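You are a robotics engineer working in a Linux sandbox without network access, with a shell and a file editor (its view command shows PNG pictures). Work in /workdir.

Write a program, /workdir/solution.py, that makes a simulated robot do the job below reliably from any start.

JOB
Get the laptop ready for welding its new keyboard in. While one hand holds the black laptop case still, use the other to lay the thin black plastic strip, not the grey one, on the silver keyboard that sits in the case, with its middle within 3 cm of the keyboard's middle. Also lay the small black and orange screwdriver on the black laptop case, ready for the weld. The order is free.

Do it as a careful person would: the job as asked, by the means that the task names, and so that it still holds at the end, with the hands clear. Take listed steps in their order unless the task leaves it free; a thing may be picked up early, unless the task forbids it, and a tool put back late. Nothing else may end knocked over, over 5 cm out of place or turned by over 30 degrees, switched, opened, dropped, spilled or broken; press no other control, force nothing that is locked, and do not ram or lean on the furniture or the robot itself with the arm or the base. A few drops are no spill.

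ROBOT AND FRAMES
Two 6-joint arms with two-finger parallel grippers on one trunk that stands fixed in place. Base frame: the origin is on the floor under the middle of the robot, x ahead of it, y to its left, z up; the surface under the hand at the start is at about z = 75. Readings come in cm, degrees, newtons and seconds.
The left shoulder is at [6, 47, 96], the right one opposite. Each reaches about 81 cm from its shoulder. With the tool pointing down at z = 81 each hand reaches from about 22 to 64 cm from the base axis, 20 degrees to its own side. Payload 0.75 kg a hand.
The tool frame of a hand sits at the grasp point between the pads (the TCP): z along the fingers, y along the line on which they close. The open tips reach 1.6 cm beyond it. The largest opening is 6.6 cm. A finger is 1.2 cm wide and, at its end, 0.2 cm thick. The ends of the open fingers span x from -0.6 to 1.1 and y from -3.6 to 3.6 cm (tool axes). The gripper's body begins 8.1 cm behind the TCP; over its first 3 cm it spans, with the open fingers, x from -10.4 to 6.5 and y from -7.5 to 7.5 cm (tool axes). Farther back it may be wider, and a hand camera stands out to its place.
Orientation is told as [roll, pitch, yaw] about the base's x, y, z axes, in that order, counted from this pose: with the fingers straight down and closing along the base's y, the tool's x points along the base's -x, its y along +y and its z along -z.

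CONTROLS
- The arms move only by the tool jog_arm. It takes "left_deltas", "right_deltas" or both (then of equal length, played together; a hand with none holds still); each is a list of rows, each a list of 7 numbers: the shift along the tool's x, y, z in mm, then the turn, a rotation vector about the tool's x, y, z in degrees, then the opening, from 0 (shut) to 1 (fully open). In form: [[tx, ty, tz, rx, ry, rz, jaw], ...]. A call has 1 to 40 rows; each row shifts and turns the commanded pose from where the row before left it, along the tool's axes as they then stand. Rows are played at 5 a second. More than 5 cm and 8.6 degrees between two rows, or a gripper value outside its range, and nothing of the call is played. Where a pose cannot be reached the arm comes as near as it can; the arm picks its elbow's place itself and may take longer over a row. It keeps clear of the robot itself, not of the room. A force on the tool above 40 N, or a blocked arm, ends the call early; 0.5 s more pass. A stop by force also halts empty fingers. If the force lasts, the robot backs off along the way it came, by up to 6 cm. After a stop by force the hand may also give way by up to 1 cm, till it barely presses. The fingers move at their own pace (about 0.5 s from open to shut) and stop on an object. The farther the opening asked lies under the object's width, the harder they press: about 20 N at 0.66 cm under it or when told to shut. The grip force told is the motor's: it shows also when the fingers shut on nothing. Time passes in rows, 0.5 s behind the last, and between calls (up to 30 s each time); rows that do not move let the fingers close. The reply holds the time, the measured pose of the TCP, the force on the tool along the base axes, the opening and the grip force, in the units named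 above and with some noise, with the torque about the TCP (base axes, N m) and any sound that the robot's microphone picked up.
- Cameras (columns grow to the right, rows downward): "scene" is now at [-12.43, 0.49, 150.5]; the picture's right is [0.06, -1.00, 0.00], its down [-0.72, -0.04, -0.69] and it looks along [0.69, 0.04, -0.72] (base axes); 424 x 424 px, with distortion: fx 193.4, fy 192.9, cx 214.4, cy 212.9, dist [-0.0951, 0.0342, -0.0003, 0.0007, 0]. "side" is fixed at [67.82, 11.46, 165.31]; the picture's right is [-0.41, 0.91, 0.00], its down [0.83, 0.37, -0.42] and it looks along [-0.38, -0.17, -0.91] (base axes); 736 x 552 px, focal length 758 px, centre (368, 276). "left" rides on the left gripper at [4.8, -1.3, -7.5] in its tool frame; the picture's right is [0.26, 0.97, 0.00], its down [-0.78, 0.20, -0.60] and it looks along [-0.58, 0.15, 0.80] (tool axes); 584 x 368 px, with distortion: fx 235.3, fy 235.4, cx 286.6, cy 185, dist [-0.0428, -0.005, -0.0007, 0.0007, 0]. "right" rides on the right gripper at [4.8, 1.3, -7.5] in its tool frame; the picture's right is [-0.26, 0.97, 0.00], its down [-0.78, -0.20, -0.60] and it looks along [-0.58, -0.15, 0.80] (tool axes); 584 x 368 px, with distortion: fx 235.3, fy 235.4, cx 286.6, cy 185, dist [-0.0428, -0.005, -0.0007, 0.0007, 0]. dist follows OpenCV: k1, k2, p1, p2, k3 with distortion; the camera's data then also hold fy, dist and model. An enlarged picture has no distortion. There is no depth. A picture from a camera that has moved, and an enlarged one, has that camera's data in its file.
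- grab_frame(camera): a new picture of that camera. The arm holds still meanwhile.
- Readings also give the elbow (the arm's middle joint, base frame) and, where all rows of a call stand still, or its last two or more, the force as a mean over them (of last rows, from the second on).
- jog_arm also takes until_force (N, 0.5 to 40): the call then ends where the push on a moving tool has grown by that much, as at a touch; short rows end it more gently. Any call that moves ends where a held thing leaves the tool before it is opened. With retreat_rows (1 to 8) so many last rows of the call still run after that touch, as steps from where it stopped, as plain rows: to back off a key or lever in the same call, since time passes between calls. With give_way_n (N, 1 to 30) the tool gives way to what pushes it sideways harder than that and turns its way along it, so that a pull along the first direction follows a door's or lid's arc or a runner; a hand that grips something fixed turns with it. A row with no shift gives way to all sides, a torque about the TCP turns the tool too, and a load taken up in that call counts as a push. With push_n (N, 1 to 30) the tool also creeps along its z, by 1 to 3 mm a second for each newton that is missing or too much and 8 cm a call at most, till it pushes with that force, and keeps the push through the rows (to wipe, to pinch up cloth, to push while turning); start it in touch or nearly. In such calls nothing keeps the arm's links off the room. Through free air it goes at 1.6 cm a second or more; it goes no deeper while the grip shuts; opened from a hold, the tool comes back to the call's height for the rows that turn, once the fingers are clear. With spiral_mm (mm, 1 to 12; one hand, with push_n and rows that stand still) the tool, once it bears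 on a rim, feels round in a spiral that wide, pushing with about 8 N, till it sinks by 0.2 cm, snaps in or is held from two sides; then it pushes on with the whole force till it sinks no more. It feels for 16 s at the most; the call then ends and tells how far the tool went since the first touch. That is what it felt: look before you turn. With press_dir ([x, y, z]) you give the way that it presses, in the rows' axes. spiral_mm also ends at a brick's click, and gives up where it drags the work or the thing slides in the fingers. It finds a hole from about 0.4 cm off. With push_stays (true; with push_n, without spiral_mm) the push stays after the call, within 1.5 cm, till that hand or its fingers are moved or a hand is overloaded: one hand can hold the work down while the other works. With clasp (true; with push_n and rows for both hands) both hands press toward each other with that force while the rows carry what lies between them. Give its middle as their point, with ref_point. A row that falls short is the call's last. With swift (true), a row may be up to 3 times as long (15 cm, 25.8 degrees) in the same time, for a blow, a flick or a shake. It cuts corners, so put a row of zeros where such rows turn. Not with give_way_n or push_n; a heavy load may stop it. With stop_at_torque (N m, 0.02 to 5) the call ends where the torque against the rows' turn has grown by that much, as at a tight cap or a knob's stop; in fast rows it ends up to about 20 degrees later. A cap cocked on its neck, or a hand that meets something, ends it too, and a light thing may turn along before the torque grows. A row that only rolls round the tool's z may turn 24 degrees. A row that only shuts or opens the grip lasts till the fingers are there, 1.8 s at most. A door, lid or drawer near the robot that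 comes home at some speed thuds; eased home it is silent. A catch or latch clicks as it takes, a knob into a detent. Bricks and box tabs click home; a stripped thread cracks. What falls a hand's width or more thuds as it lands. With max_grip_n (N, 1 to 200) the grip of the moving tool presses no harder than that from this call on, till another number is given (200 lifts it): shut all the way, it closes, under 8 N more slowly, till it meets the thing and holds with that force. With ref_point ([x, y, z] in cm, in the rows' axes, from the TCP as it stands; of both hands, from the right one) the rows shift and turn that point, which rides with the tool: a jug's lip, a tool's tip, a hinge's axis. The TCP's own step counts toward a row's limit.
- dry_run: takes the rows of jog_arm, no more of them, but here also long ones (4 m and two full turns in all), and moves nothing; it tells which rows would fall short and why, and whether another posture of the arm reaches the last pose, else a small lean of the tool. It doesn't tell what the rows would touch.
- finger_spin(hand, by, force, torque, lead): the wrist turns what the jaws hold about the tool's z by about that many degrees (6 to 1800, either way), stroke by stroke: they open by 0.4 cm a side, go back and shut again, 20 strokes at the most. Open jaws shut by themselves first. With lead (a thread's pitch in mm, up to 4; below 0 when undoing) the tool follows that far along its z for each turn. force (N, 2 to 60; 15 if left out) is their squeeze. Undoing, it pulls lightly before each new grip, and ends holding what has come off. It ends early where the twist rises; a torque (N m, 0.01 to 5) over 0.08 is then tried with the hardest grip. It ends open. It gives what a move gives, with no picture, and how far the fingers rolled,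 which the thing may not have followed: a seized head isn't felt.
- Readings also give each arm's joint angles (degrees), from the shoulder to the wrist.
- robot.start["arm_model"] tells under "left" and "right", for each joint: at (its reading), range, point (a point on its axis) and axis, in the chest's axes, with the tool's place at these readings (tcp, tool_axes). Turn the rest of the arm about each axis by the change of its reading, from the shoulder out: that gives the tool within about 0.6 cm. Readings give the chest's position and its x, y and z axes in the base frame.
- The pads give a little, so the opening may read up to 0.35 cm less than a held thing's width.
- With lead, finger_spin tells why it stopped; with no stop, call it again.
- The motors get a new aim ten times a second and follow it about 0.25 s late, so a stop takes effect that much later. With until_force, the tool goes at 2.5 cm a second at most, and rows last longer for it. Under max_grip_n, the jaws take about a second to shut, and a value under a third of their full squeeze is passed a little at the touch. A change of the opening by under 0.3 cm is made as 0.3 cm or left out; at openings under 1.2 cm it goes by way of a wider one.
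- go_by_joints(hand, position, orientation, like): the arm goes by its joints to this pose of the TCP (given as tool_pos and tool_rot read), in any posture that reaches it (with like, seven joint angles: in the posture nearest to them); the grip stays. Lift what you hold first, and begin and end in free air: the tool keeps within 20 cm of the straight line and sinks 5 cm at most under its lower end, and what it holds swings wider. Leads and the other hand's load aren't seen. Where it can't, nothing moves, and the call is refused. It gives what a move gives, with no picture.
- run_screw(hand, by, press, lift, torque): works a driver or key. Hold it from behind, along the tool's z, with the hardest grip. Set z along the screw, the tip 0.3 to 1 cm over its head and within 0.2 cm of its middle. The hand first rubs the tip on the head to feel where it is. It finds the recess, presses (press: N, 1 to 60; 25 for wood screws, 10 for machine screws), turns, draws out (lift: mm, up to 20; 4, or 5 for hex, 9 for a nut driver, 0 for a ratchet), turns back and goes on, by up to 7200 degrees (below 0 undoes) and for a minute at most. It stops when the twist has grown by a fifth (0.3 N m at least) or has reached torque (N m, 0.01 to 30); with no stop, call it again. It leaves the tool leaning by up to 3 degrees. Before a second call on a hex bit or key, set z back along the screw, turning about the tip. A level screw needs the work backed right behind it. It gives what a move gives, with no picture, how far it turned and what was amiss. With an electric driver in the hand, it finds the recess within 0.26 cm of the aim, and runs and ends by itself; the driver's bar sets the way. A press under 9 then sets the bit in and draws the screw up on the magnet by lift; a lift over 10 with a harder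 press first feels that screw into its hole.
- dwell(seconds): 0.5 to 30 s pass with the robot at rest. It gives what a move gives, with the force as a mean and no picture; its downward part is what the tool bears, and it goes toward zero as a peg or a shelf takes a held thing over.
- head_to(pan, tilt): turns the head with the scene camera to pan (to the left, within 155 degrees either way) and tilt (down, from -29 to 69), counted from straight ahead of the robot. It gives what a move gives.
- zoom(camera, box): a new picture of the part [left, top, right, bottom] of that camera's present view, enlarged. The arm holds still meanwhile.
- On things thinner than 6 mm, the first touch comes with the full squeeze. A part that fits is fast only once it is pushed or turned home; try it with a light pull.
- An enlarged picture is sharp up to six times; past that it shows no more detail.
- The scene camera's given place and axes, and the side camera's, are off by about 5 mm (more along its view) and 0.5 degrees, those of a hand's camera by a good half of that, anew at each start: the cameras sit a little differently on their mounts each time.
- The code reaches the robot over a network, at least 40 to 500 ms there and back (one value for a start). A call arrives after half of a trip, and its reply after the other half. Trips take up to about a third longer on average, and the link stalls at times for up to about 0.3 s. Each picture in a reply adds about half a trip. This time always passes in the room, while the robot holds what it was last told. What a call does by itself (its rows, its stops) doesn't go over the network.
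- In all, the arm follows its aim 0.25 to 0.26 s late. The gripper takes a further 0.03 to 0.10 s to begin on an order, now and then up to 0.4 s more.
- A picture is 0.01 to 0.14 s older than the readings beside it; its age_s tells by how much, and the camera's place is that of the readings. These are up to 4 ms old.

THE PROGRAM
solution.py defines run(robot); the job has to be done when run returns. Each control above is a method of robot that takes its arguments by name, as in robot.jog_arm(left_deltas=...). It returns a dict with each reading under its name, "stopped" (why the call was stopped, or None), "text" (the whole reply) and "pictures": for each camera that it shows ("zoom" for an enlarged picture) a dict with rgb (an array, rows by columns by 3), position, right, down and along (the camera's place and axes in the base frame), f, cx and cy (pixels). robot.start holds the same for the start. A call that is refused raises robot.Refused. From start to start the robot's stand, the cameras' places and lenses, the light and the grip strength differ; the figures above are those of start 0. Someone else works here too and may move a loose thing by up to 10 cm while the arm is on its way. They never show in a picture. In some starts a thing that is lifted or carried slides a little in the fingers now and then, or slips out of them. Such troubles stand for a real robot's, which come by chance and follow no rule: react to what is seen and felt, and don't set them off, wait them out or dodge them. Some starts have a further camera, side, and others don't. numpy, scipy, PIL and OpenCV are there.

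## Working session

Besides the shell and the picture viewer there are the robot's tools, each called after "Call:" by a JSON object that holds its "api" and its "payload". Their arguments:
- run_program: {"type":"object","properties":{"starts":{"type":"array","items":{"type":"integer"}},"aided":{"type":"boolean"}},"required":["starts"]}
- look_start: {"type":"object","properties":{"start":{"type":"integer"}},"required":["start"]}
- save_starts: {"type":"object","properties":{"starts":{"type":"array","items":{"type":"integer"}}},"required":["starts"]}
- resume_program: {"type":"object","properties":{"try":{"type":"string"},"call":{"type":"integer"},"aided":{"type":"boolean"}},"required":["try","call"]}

Start 0 reads:
time: 0.0
left_tool_pos: [42.21, 22.9, 98.68]
left_tool_rot: [0.5, 0.6, -0.1]
left_ft_force: [-0.5, 0.0, -0.4]
left_ft_torque: [-0.03, 0.02, 0.0]
left_grip_width: 6.61
left_grasp_force: 0.1
left_joint angles: [33.7, 16.2, 0.0, 82.4, -0.1, 82.2, 33.5]
left_elbow: [17.71, 39.2, 123.1]
right_tool_pos: [33.54, -11.43, 103.18]
right_tool_rot: [-0.5, 0.4, 0.0]
right_ft_force: [0.3, 0.6, 0.5]
right_ft_torque: [-0.01, 0.04, 0.01]
right_grip_width: 6.61
right_grasp_force: 0.0
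right_joint angles: [52.3, 18.6, 0.0, 70.2, 0.0, 91.9, 52.2]
right_elbow: [15.29, -35.01, 122.5]
chest position: [-0.02, -0.0, 95.99]
chest axes: [[1.0, -0.0002, 0.0], [0.0002, 1.0, 0.0], [0.0, 0.0, 1.0]]
head pan, tilt: [3.4, 46.1]
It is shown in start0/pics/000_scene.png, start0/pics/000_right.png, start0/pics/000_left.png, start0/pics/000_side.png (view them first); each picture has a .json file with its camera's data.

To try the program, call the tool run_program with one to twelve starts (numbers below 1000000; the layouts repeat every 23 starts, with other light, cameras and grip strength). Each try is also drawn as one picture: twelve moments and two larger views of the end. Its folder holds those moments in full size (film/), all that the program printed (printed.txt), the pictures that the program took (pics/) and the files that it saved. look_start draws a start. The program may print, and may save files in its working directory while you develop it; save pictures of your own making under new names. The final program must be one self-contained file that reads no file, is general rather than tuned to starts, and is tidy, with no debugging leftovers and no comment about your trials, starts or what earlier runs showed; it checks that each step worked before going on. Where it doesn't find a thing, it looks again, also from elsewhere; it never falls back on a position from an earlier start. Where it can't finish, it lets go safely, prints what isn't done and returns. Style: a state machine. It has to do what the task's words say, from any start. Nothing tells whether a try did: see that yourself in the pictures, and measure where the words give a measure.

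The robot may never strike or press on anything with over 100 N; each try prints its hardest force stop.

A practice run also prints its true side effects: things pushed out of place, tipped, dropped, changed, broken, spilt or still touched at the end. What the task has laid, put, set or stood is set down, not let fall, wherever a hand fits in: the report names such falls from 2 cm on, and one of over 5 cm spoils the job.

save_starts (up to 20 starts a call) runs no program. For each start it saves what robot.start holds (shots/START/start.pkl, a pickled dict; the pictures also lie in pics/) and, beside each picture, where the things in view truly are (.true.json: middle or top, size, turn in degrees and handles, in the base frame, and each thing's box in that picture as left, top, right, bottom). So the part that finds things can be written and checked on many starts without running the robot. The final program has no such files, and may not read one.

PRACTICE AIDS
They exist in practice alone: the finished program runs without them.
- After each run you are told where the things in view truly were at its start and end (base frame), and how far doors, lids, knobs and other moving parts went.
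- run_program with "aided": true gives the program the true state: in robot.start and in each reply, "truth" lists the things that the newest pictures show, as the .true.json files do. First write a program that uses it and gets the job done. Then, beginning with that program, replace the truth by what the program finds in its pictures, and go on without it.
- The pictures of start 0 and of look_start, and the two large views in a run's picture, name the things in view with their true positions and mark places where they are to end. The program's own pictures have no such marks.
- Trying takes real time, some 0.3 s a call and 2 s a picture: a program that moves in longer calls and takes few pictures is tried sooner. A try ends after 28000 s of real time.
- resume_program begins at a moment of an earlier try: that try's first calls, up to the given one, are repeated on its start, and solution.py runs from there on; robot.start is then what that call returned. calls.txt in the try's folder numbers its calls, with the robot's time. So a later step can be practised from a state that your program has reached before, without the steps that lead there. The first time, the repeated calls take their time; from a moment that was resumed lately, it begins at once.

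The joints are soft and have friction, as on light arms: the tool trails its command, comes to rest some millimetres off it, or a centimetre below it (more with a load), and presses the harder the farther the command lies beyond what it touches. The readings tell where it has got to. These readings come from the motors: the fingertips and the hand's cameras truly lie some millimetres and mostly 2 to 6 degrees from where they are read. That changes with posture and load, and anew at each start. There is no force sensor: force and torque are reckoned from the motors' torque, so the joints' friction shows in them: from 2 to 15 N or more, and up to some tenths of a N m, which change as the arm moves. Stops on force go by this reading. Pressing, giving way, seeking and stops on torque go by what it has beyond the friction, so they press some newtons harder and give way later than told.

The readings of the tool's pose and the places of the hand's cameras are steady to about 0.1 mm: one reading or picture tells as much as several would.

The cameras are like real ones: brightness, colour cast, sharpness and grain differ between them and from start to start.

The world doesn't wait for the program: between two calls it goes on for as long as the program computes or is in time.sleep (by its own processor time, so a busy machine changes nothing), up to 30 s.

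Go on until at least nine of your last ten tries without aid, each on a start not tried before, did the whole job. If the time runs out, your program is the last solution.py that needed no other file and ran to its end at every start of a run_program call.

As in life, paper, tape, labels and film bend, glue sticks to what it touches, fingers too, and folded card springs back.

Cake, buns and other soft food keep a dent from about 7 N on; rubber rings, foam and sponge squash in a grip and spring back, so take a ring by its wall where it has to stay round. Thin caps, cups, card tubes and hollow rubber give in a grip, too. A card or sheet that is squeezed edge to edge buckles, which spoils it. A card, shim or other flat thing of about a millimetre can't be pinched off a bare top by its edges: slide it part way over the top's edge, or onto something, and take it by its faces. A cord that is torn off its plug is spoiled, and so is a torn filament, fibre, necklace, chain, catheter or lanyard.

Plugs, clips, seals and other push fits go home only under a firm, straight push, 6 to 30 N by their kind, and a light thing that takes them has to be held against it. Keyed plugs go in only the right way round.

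```bash
cd /workdir; ls -laR . | head -50; for f in start0/pics/*.json; do echo $f; cat $f; echo; done; nproc; free -g; python3 -V
```

```text
.:
total 16
drwxr-xr-x  4 agent agent 4096 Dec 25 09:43 .
drwxr-xr-x 22 root  root  4096 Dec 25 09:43 ..
drwxr-xr-x  2 agent agent 4096 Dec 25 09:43 pics
drwxr-xr-x  3 agent agent 4096 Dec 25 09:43 start0

./pics:
total 8
drwxr-xr-x 2 agent agent 4096 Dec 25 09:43 .
drwxr-xr-x 4 agent agent 4096 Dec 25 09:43 ..

./start0:
total 12
drwxr-xr-x 3 agent agent 4096 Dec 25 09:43 .
drwxr-xr-x 4 agent agent 4096 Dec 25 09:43 ..
drwxr-xr-x 2 agent agent 4096 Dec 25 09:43 pics

./start0/pics:
total 1508
drwxr-xr-x 2 agent agent   4096 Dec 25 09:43 .
drwxr-xr-x 3 agent agent   4096 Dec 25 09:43 ..
-rw-r--r-- 1 agent agent    274 Jan  1  1970 000_left.json
-rw-r--r-- 1 agent agent 284468 Jan  1  1970 000_left.png
-rw-r--r-- 1 agent agent    277 Jan  1  1970 000_right.json
-rw-r--r-- 1 agent agent 292642 Jan  1  1970 000_right.png
-rw-r--r-- 1 agent agent    274 Jan  1  1970 000_scene.json
-rw-r--r-- 1 agent agent 222534 Jan  1  1970 000_scene.png
-rw-r--r-- 1 agent agent    196 Jan  1  1970 000_side.json
-rw-r--r-- 1 agent agent 712476 Jan  1  1970 000_side.png
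start0/pics/000_left.json
{"position": [37.49, 21.66, 106.15], "right": [-0.2543, 0.9671, 0.0128], "down": [0.782, 0.1979, 0.5911], "along": [0.5692, 0.1604, -0.8064], "f": 235.3, "cx": 286.6, "cy": 185.0, "fy": 235.4, "dist": [-0.0428, -0.005, -0.0007, 0.0007, 0], "model": "radial", "age_s": 0.048}
start0/pics/000_right.json
{"position": [28.83, -10.09, 110.62], "right": [0.255, 0.9669, -0.0092], "down": [0.7792, -0.1998, 0.5941], "along": [0.5727, -0.1586, -0.8043], "f": 235.3, "cx": 286.6, "cy": 185.0, "fy": 235.4, "dist": [-0.0428, -0.005, -0.0007, 0.0007, 0], "model": "radial", "age_s": 0.032}
start0/pics/000_scene.json
{"position": [-12.43, 0.49, 150.5], "right": [0.0586, -0.9983, 0.0], "down": [-0.7192, -0.0422, -0.6935], "along": [0.6923, 0.0406, -0.7204], "f": 193.4, "cx": 214.4, "cy": 212.9, "fy": 192.9, "dist": [-0.0951, 0.0342, -0.0003, 0.0007, 0], "model": "radial", "age_s": 0.035}
start0/pics/000_side.json
{"position": [67.82, 11.46, 165.31], "right": [-0.4122, 0.9111, 0.0], "down": [0.8276, 0.3745, -0.4181], "along": [-0.3809, -0.1723, -0.9084], "f": 758.3, "cx": 368.0, "cy": 276.0, "age_s": 0.047}
2
               total        used        free      shared  buff/cache   available
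Mem:               3           0           3           0           0           3
Swap:              0           0           0
Python 3.13.15
```

View /workdir/start0/pics/000_scene.png

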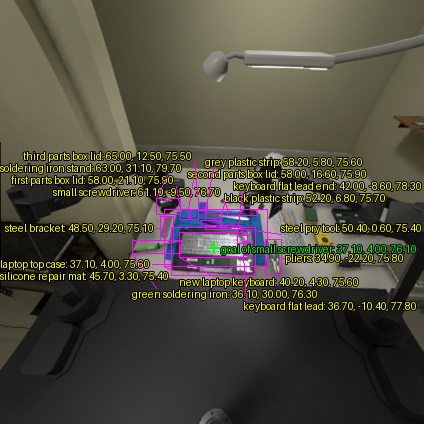

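View /workdir/start0/pics/000_right.png

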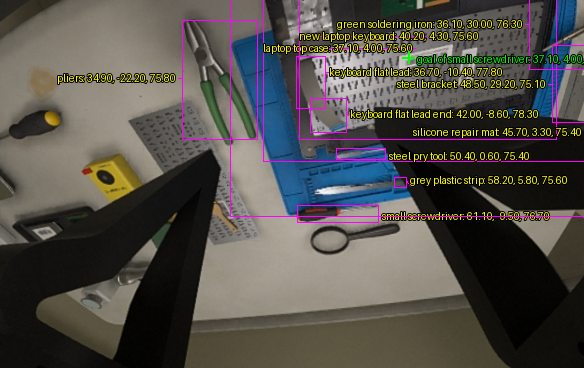

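View /workdir/start0/pics/000_left.png

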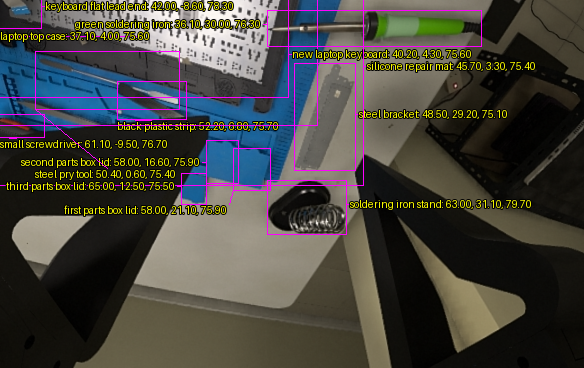

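View /workdir/start0/pics/000_side.png

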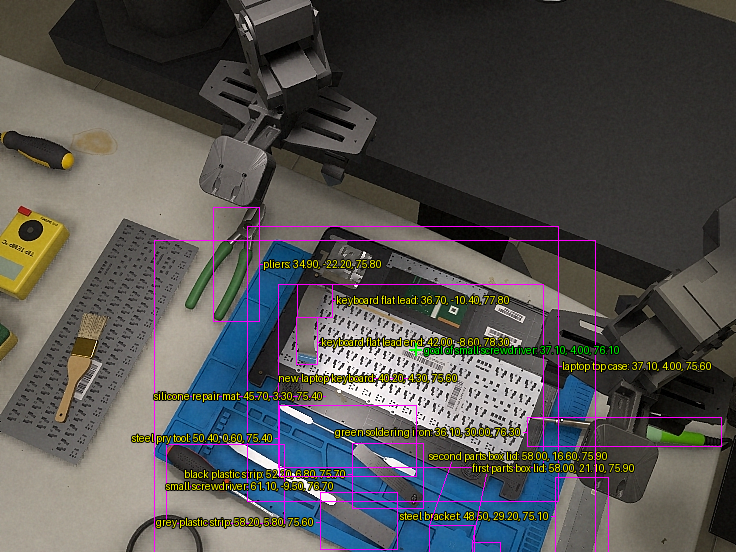

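Call:
{"api": "save_starts", "payload": {"starts": [0,1,2,3,4,5,6,7,8,9,10,11,12,13,14,15,16,17,18,19]}}

```text
shots/0: start.pkl, pics/000_scene.true.json, pics/000_right.true.json, pics/000_left.true.json, pics/000_side.true.json
shots/1: start.pkl, pics/000_scene.true.json, pics/000_right.true.json, pics/000_left.true.json, pics/000_side.true.json
shots/2: start.pkl, pics/000_scene.true.json, pics/000_right.true.json, pics/000_left.true.json, pics/000_side.true.json
shots/3: start.pkl, pics/000_scene.true.json, pics/000_right.true.json, pics/000_left.true.json, pics/000_side.true.json
shots/4: start.pkl, pics/000_scene.true.json, pics/000_right.true.json, pics/000_left.true.json, pics/000_side.true.json
shots/5: start.pkl, pics/000_scene.true.json, pics/000_right.true.json, pics/000_left.true.json, pics/000_side.true.json
shots/6: start.pkl, pics/000_scene.true.json, pics/000_right.true.json, pics/000_left.true.json, pics/000_side.true.json
shots/7: start.pkl, pics/000_scene.true.json, pics/000_right.true.json, pics/000_left.true.json, pics/000_side.true.json
shots/8: start.pkl, pics/000_scene.true.json, pics/000_right.true.json, pics/000_left.true.json, pics/000_side.true.json
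shots/9: start.pkl, pics/000_scene.true.json, pics/000_right.true.json, pics/000_left.true.json, pics/000_side.true.json
shots/10: start.pkl, pics/000_scene.true.json, pics/000_right.true.json, pics/000_left.true.json, pics/000_side.true.json
shots/11: start.pkl, pics/000_scene.true.json, pics/000_right.true.json, pics/000_left.true.json, pics/000_side.true.json
shots/12: start.pkl, pics/000_scene.true.json, pics/000_right.true.json, pics/000_left.true.json, pics/000_side.true.json
shots/13: start.pkl, pics/000_scene.true.json, pics/000_right.true.json, pics/000_left.true.json, pics/000_side.true.json
shots/14: start.pkl, pics/000_scene.true.json, pics/000_right.true.json, pics/000_left.true.json, pics/000_side.true.json
shots/15: start.pkl, pics/000_scene.true.json, pics/000_right.true.json, pics/000_left.true.json, pics/000_side.true.json
shots/16: start.pkl, pics/000_scene.true.json, pics/000_right.true.json, pics/000_left.true.json, pics/000_side.true.json
shots/17: start.pkl, pics/000_scene.true.json, pics/000_right.true.json, pics/000_left.true.json, pics/000_side.true.json
shots/18: start.pkl, pics/000_scene.true.json, pics/000_right.true.json, pics/000_left.true.json, pics/000_side.true.json
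shots/19: start.pkl, pics/000_scene.true.json, pics/000_right.true.json, pics/000_left.true.json, pics/000_side.true.json
```

```bash
cd /workdir; ls -R shots/0 shots/1; cat shots/0/pics/000_side.true.json; python3 -c "
import pickle
d=pickle.load(open('shots/0/start.pkl','rb'))
for k,v in d.items():
    if k=='pictures':
        for c,p in v.items(): print(c,{a:(b.shape if hasattr(b,'shape') and b.ndim>1 else b) for a,b in p.items()})
    else: print(k,repr(v))
"
```

```text
shots/0:
pics
start.pkl

shots/0/pics:
000_left.json
000_left.png
000_left.true.json
000_right.json
000_right.png
000_right.true.json
000_scene.json
000_scene.png
000_scene.true.json
000_side.json
000_side.png
000_side.true.json

shots/1:
pics
start.pkl

shots/1/pics:
000_left.json
000_left.png
000_left.true.json
000_right.json
000_right.png
000_right.true.json
000_scene.json
000_scene.png
000_scene.true.json
000_side.json
000_side.png
000_side.true.json
{"time_s": 0.0, "things": [{"name": "black plastic strip", "centre": [52.2, 6.8, 75.7], "size": [9.7, 1.8, 0.2], "yaw": -106.0, "tilt": 0, "foot_top_z": [75.6, 75.8], "box": [352, 443, 423, 508]}, {"name": "laptop top case", "centre": [37.1, 4.0, 75.6], "size": [35.4, 24.0, 0.9], "yaw": -90.0, "tilt": 0, "foot_top_z": [75.2, 76.1], "box": [247, 226, 558, 501]}, {"name": "new laptop keyboard", "centre": [40.2, 4.3, 75.6], "size": [31.0, 13.0, 0.7], "yaw": -90.0, "tilt": 0, "foot_top_z": [75.2, 75.9], "box": [278, 284, 543, 467]}, {"name": "small screwdriver", "centre": [61.1, -9.5, 76.7], "size": [15.8, 2.5, 2.4], "yaw": 84.0, "tilt": 4, "foot_top_z": [75.0, 78.4], "box": [166, 444, 284, 523]}, {"name": "green soldering iron", "centre": [36.1, 30.0, 76.3], "size": [22.6, 2.7, 2.7], "yaw": -72.0, "tilt": 4, "foot_top_z": [74.2, 78.5], "box": [527, 417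, 721, 446]}, {"name": "steel bracket", "centre": [48.5, 29.2, 75.1], "size": [4.0, 15.4, 0.3], "yaw": -90.0, "tilt": 0, "foot_top_z": [75.0, 75.3], "box": [555, 477, 608, 552]}, {"name": "keyboard flat lead", "centre": [36.7, -10.4, 77.8], "moves": "turns", "axis": [-0.02, -1.0, 0.0], "pivot": [34.3, -9.9, 75.8], "now": -0.1, "shut_open": [-25.0, 150.0], "box": [297, 284, 332, 317]}, {"name": "keyboard flat lead end", "centre": [42.0, -8.6, 78.3], "moves": "turns", "axis": [0.42, -0.91, 0.0], "pivot": [39.3, -9.8, 78.6], "now": -0.0, "shut_open": [-25.0, 150.0], "box": [296, 317, 317, 364]}, {"name": "first parts box lid", "centre": [58.0, 21.1, 75.9], "handles": [[54.6, 21.0, 75.9]], "moves": "turns", "axis": [0.0, 1.0, 0.0], "pivot": [61.6, 21.0, 75.9], "now": -0.0, "shut_open": [0.0, 186.0], "box": [472, 542, 500, 552]}, {"name": "second parts box lid", "centre": [58.0, 16.6, 75.9], "handles": [[54.6, 17.0, 75.9]], "moves": "turns", "axis": [0.0, 1.0, 0.0], "pivot": [61.6, 17.0, 75.9], "now": -0.0, "shut_open": [0.0, 186.0], "box": [429, 525, 474, 552]}, {"name": "pliers", "centre": [34.9, -22.2, 75.8], "size": [17.3, 4.0, 1.6], "yaw": -178.0, "tilt": 1, "foot_top_z": [74.8, 76.7], "handles": [[38.9, -22.9, 75.7]], "box": [213, 207, 259, 321]}, {"name": "silicone repair mat", "centre": [45.7, 3.3, 75.4], "size": [45.4, 31.6, 0.8], "yaw": -90.0, "tilt": 0, "foot_top_z": [75.0, 75.8], "box": [154, 240, 595, 552]}, {"name": "soldering iron stand", "centre": [63.0, 31.1, 79.7], "size": [7.2, 14.3, 9.4], "yaw": -117.0, "tilt": 0, "foot_top_z": [75.0, 84.4]}, {"name": "grey plastic strip", "centre": [58.2, 5.8, 75.6], "size": [9.1, 2.2, 0.2], "yaw": -97.0, "tilt": 4, "foot_top_z": [75.2, 76.1], "box": [320, 492, 397, 549]}, {"name": "steel pry tool", "centre": [50.4, 0.6,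 75.4], "size": [18.3, 0.8, 0.3], "yaw": -92.0, "tilt": 0, "foot_top_z": [75.2, 75.5], "box": [279, 405, 416, 476]}, {"name": "third parts box lid", "centre": [65.0, 12.5, 75.5], "handles": [[68.5, 12.8, 75.1]], "moves": "turns", "axis": [0.0, 1.0, 0.0], "pivot": [61.6, 12.8, 75.9], "now": 185.6, "shut_open": [0.0, 186.0]}]}stopped None
text 'time: 0.0\nleft_tool_pos: [42.21, 22.9, 98.68]\nleft_tool_rot: [0.5, 0.6, -0.1]\nleft_ft_force: [-0.5, 0.0, -0.4]\nleft_ft_torque: [-0.03, 0.02, 0.0]\nleft_grip_width: 6.61\nleft_grasp_force: 0.1\nleft_joint angles: [33.7, 16.2, 0.0, 82.4, -0.1, 82.2, 33.5]\nleft_elbow: [17.71, 39.2, 123.1]\nright_tool_pos: [33.54, -11.43, 103.18]\nright_tool_rot: [-0.5, 0.4, 0.0]\nright_ft_force: [0.3, 0.6, 0.5]\nright_ft_torque: [-0.01, 0.04, 0.01]\nright_grip_width: 6.61\nright_grasp_force: 0.0\nright_joint angles: [52.3, 18.6, 0.0, 70.2, 0.0, 91.9, 52.2]\nright_elbow: [15.29, -35.01, 122.5]\nchest position: [-0.02, -0.0, 95.99]\nchest axes: [[1.0, -0.0002, 0.0], [0.0002, 1.0, 0.0], [0.0, 0.0, 1.0]]\nhead pan, tilt: [3.4, 46.1]'
time 0.0
left_tool_pos [42.21, 22.9, 98.68]
left_tool_rot [0.5, 0.6, -0.1]
left_ft_force [-0.5, 0.0, -0.4]
left_ft_torque [-0.03, 0.02, 0.0]
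left_grip_width 6.61
left_grasp_force 0.1
left_joint angles [33.7, 16.2, 0.0, 82.4, -0.1, 82.2, 33.5]
left_elbow [17.71, 39.2, 123.1]
right_tool_pos [33.54, -11.43, 103.18]
right_tool_rot [-0.5, 0.4, 0.0]
right_ft_force [0.3, 0.6, 0.5]
right_ft_torque [-0.01, 0.04, 0.01]
right_grip_width 6.61
right_grasp_force 0.0
right_joint angles [52.3, 18.6, 0.0, 70.2, 0.0, 91.9, 52.2]
right_elbow [15.29, -35.01, 122.5]
chest position [-0.02, -0.0, 95.99]
chest axes [[1.0, -0.0002, 0.0], [0.0002, 1.0, 0.0], [0.0, 0.0, 1.0]]
head pan, tilt [3.4, 46.1]
scene {'position': array([-12.43,   0.49, 150.5 ]), 'right': array([ 0.0586, -0.9983,  0.    ]), 'down': array([-0.7192, -0.0422, -0.6935]), 'along': array([ 0.6923,  0.0406, -0.7204]), 'f': 193.4, 'cx': 214.4, 'cy': 212.9, 'fy': 192.9, 'dist': array([-0.0951,  0.0342, -0.0003,  0.0007,  0.    ]), 'model': 'radial', 'age_s': 0.035, 'rgb': (424, 424, 3)}
right {'position': array([ 28.83, -10.09, 110.62]), 'right': array([ 0.255 ,  0.9669, -0.0092]), 'down': array([ 0.7792, -0.1998,  0.5941]), 'along': array([ 0.5727, -0.1586, -0.8043]), 'f': 235.3, 'cx': 286.6, 'cy': 185.0, 'fy': 235.4, 'dist': array([-0.0428, -0.005 , -0.0007,  0.0007,  0.    ]), 'model': 'radial', 'age_s': 0.032, 'rgb': (368, 584, 3)}
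left {'position': array([ 37.49,  21.66, 106.15]), 'right': array([-0.2543,  0.9671,  0.0128]), 'down': array([0.782 , 0.1979, 0.5911]), 'along': array([ 0.5692,  0.1604, -0.8064]), 'f': 235.3, 'cx': 286.6, 'cy': 185.0, 'fy': 235.4, 'dist': array([-0.0428, -0.005 , -0.0007,  0.0007,  0.    ]), 'model': 'radial', 'age_s': 0.048, 'rgb': (368, 584, 3)}
side {'position': array([ 67.82,  11.46, 165.31]), 'right': array([-0.4122,  0.9111,  0.    ]), 'down': array([ 0.8276,  0.3745, -0.4181]), 'along': array([-0.3809, -0.1723, -0.9084]), 'f': 758.3, 'cx': 368.0, 'cy': 276.0, 'age_s': 0.047, 'rgb': (552, 736, 3)}
arm_model {'left': {'at': [33.67, 16.24, 0.0, 82.38, -0.07, 82.22, 33.53], 'range': [[-175.0, 175.0], [-104.0, 70.0], [0.0, 0.0], [2.0, 178.0], [-175.0, 175.0], [-105.0, 126.0], [-175.0, 175.0]], 'point': [[6.0, 47.0, -4.8], [6.0, 47.0, 0.0], [6.0, 47.0, 0.0], [17.74, 39.18, 27.14], [34.2, 28.21, 24.14], [42.42, 22.73, 22.64], [42.3, 22.83, 12.17]], 'axis': [[0.0, 0.0, -1.0], [0.5545, 0.8322, 0.0], [0.0, 0.0, 0.0], [0.5545, 0.8322, 0.0], [-0.8228, 0.5482, 0.1499], [0.5546, 0.8321, 0.0011], [0.0116, -0.0091, 0.9999]], 'slides': [False, False, False, False, False, False, False], 'tcp': [42.2, 22.91, 2.67], 'tool_axes': [[-0.9999, 0.0019, 0.0108], [0.002, 1.0, 0.009], [-0.0108, 0.0091, -0.9999]]}, 'right': {'at': [52.28, 18.63, 0.0, 70.16, -0.01, 91.88, 52.19], 'range': [[-175.0, 175.0], [-104.0, 70.0], [0.0, 0.0], [2.0, 178.0], [-175.0, 175.0], [-105.0, 126.0], [-175.0, 175.0]], 'point': [[6.0, -47.0, -4.81], [6.0, -47.0, 0.0], [6.0, -47.0, 0.0], [15.32, -34.95, 26.52], [27.55, -19.14, 26.94], [33.67, -11.23, 27.15], [33.59, -11.33, 16.68]], 'axis': [[0.0, 0.0, 1.0], [-0.791, 0.6118, 0.0], [0.0, 0.0, 0.0], [-0.791, 0.6118, 0.0], [0.6116, 0.7909, 0.021], [-0.791, 0.6118, -0.0001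], [-0.0072, -0.0095, -0.9999]], 'slides': [False, False, False, False, False, False, False], 'tcp': [33.53, -11.42, 7.18], 'tool_axes': [[-1.0, -0.0008, 0.0064], [-0.0008, 1.0, -0.0095], [-0.0064, -0.0095, -0.9999]]}}
```

Call:
{"api": "save_starts", "payload": {"starts": [20,21,22,23,24,25,26,27,28,29,30,31,32,33,34,35,36,37,38,39]}}

```text
shots/20: start.pkl, pics/000_scene.true.json, pics/000_right.true.json, pics/000_left.true.json, pics/000_side.true.json
shots/21: start.pkl, pics/000_scene.true.json, pics/000_right.true.json, pics/000_left.true.json, pics/000_side.true.json
shots/22: start.pkl, pics/000_scene.true.json, pics/000_right.true.json, pics/000_left.true.json, pics/000_side.true.json
shots/23: start.pkl, pics/000_scene.true.json, pics/000_right.true.json, pics/000_left.true.json, pics/000_side.true.json
shots/24: start.pkl, pics/000_scene.true.json, pics/000_right.true.json, pics/000_left.true.json, pics/000_side.true.json
shots/25: start.pkl, pics/000_scene.true.json, pics/000_right.true.json, pics/000_left.true.json, pics/000_side.true.json
shots/26: start.pkl, pics/000_scene.true.json, pics/000_right.true.json, pics/000_left.true.json, pics/000_side.true.json
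shots/27: start.pkl, pics/000_scene.true.json, pics/000_right.true.json, pics/000_left.true.json, pics/000_side.true.json
shots/28: start.pkl, pics/000_scene.true.json, pics/000_right.true.json, pics/000_left.true.json, pics/000_side.true.json
shots/29: start.pkl, pics/000_scene.true.json, pics/000_right.true.json, pics/000_left.true.json, pics/000_side.true.json
shots/30: start.pkl, pics/000_scene.true.json, pics/000_right.true.json, pics/000_left.true.json, pics/000_side.true.json
shots/31: start.pkl, pics/000_scene.true.json, pics/000_right.true.json, pics/000_left.true.json, pics/000_side.true.json
shots/32: start.pkl, pics/000_scene.true.json, pics/000_right.true.json, pics/000_left.true.json, pics/000_side.true.json
shots/33: start.pkl, pics/000_scene.true.json, pics/000_right.true.json, pics/000_left.true.json, pics/000_side.true.json
shots/34: start.pkl, pics/000_scene.true.json, pics/000_right.true.json, pics/000_left.true.json, pics/000_side.true.json
shots/35: start.pkl, pics/000_scene.true.json, pics/000_right.true.json, pics/000_left.true.json, pics/000_side.true.json
shots/36: start.pkl, pics/000_scene.true.json, pics/000_right.true.json, pics/000_left.true.json, pics/000_side.true.json
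shots/37: start.pkl, pics/000_scene.true.json, pics/000_right.true.json, pics/000_left.true.json, pics/000_side.true.json
shots/38: start.pkl, pics/000_scene.true.json, pics/000_right.true.json, pics/000_left.true.json, pics/000_side.true.json
shots/39: start.pkl, pics/000_scene.true.json, pics/000_right.true.json, pics/000_left.true.json, pics/000_side.true.json
```

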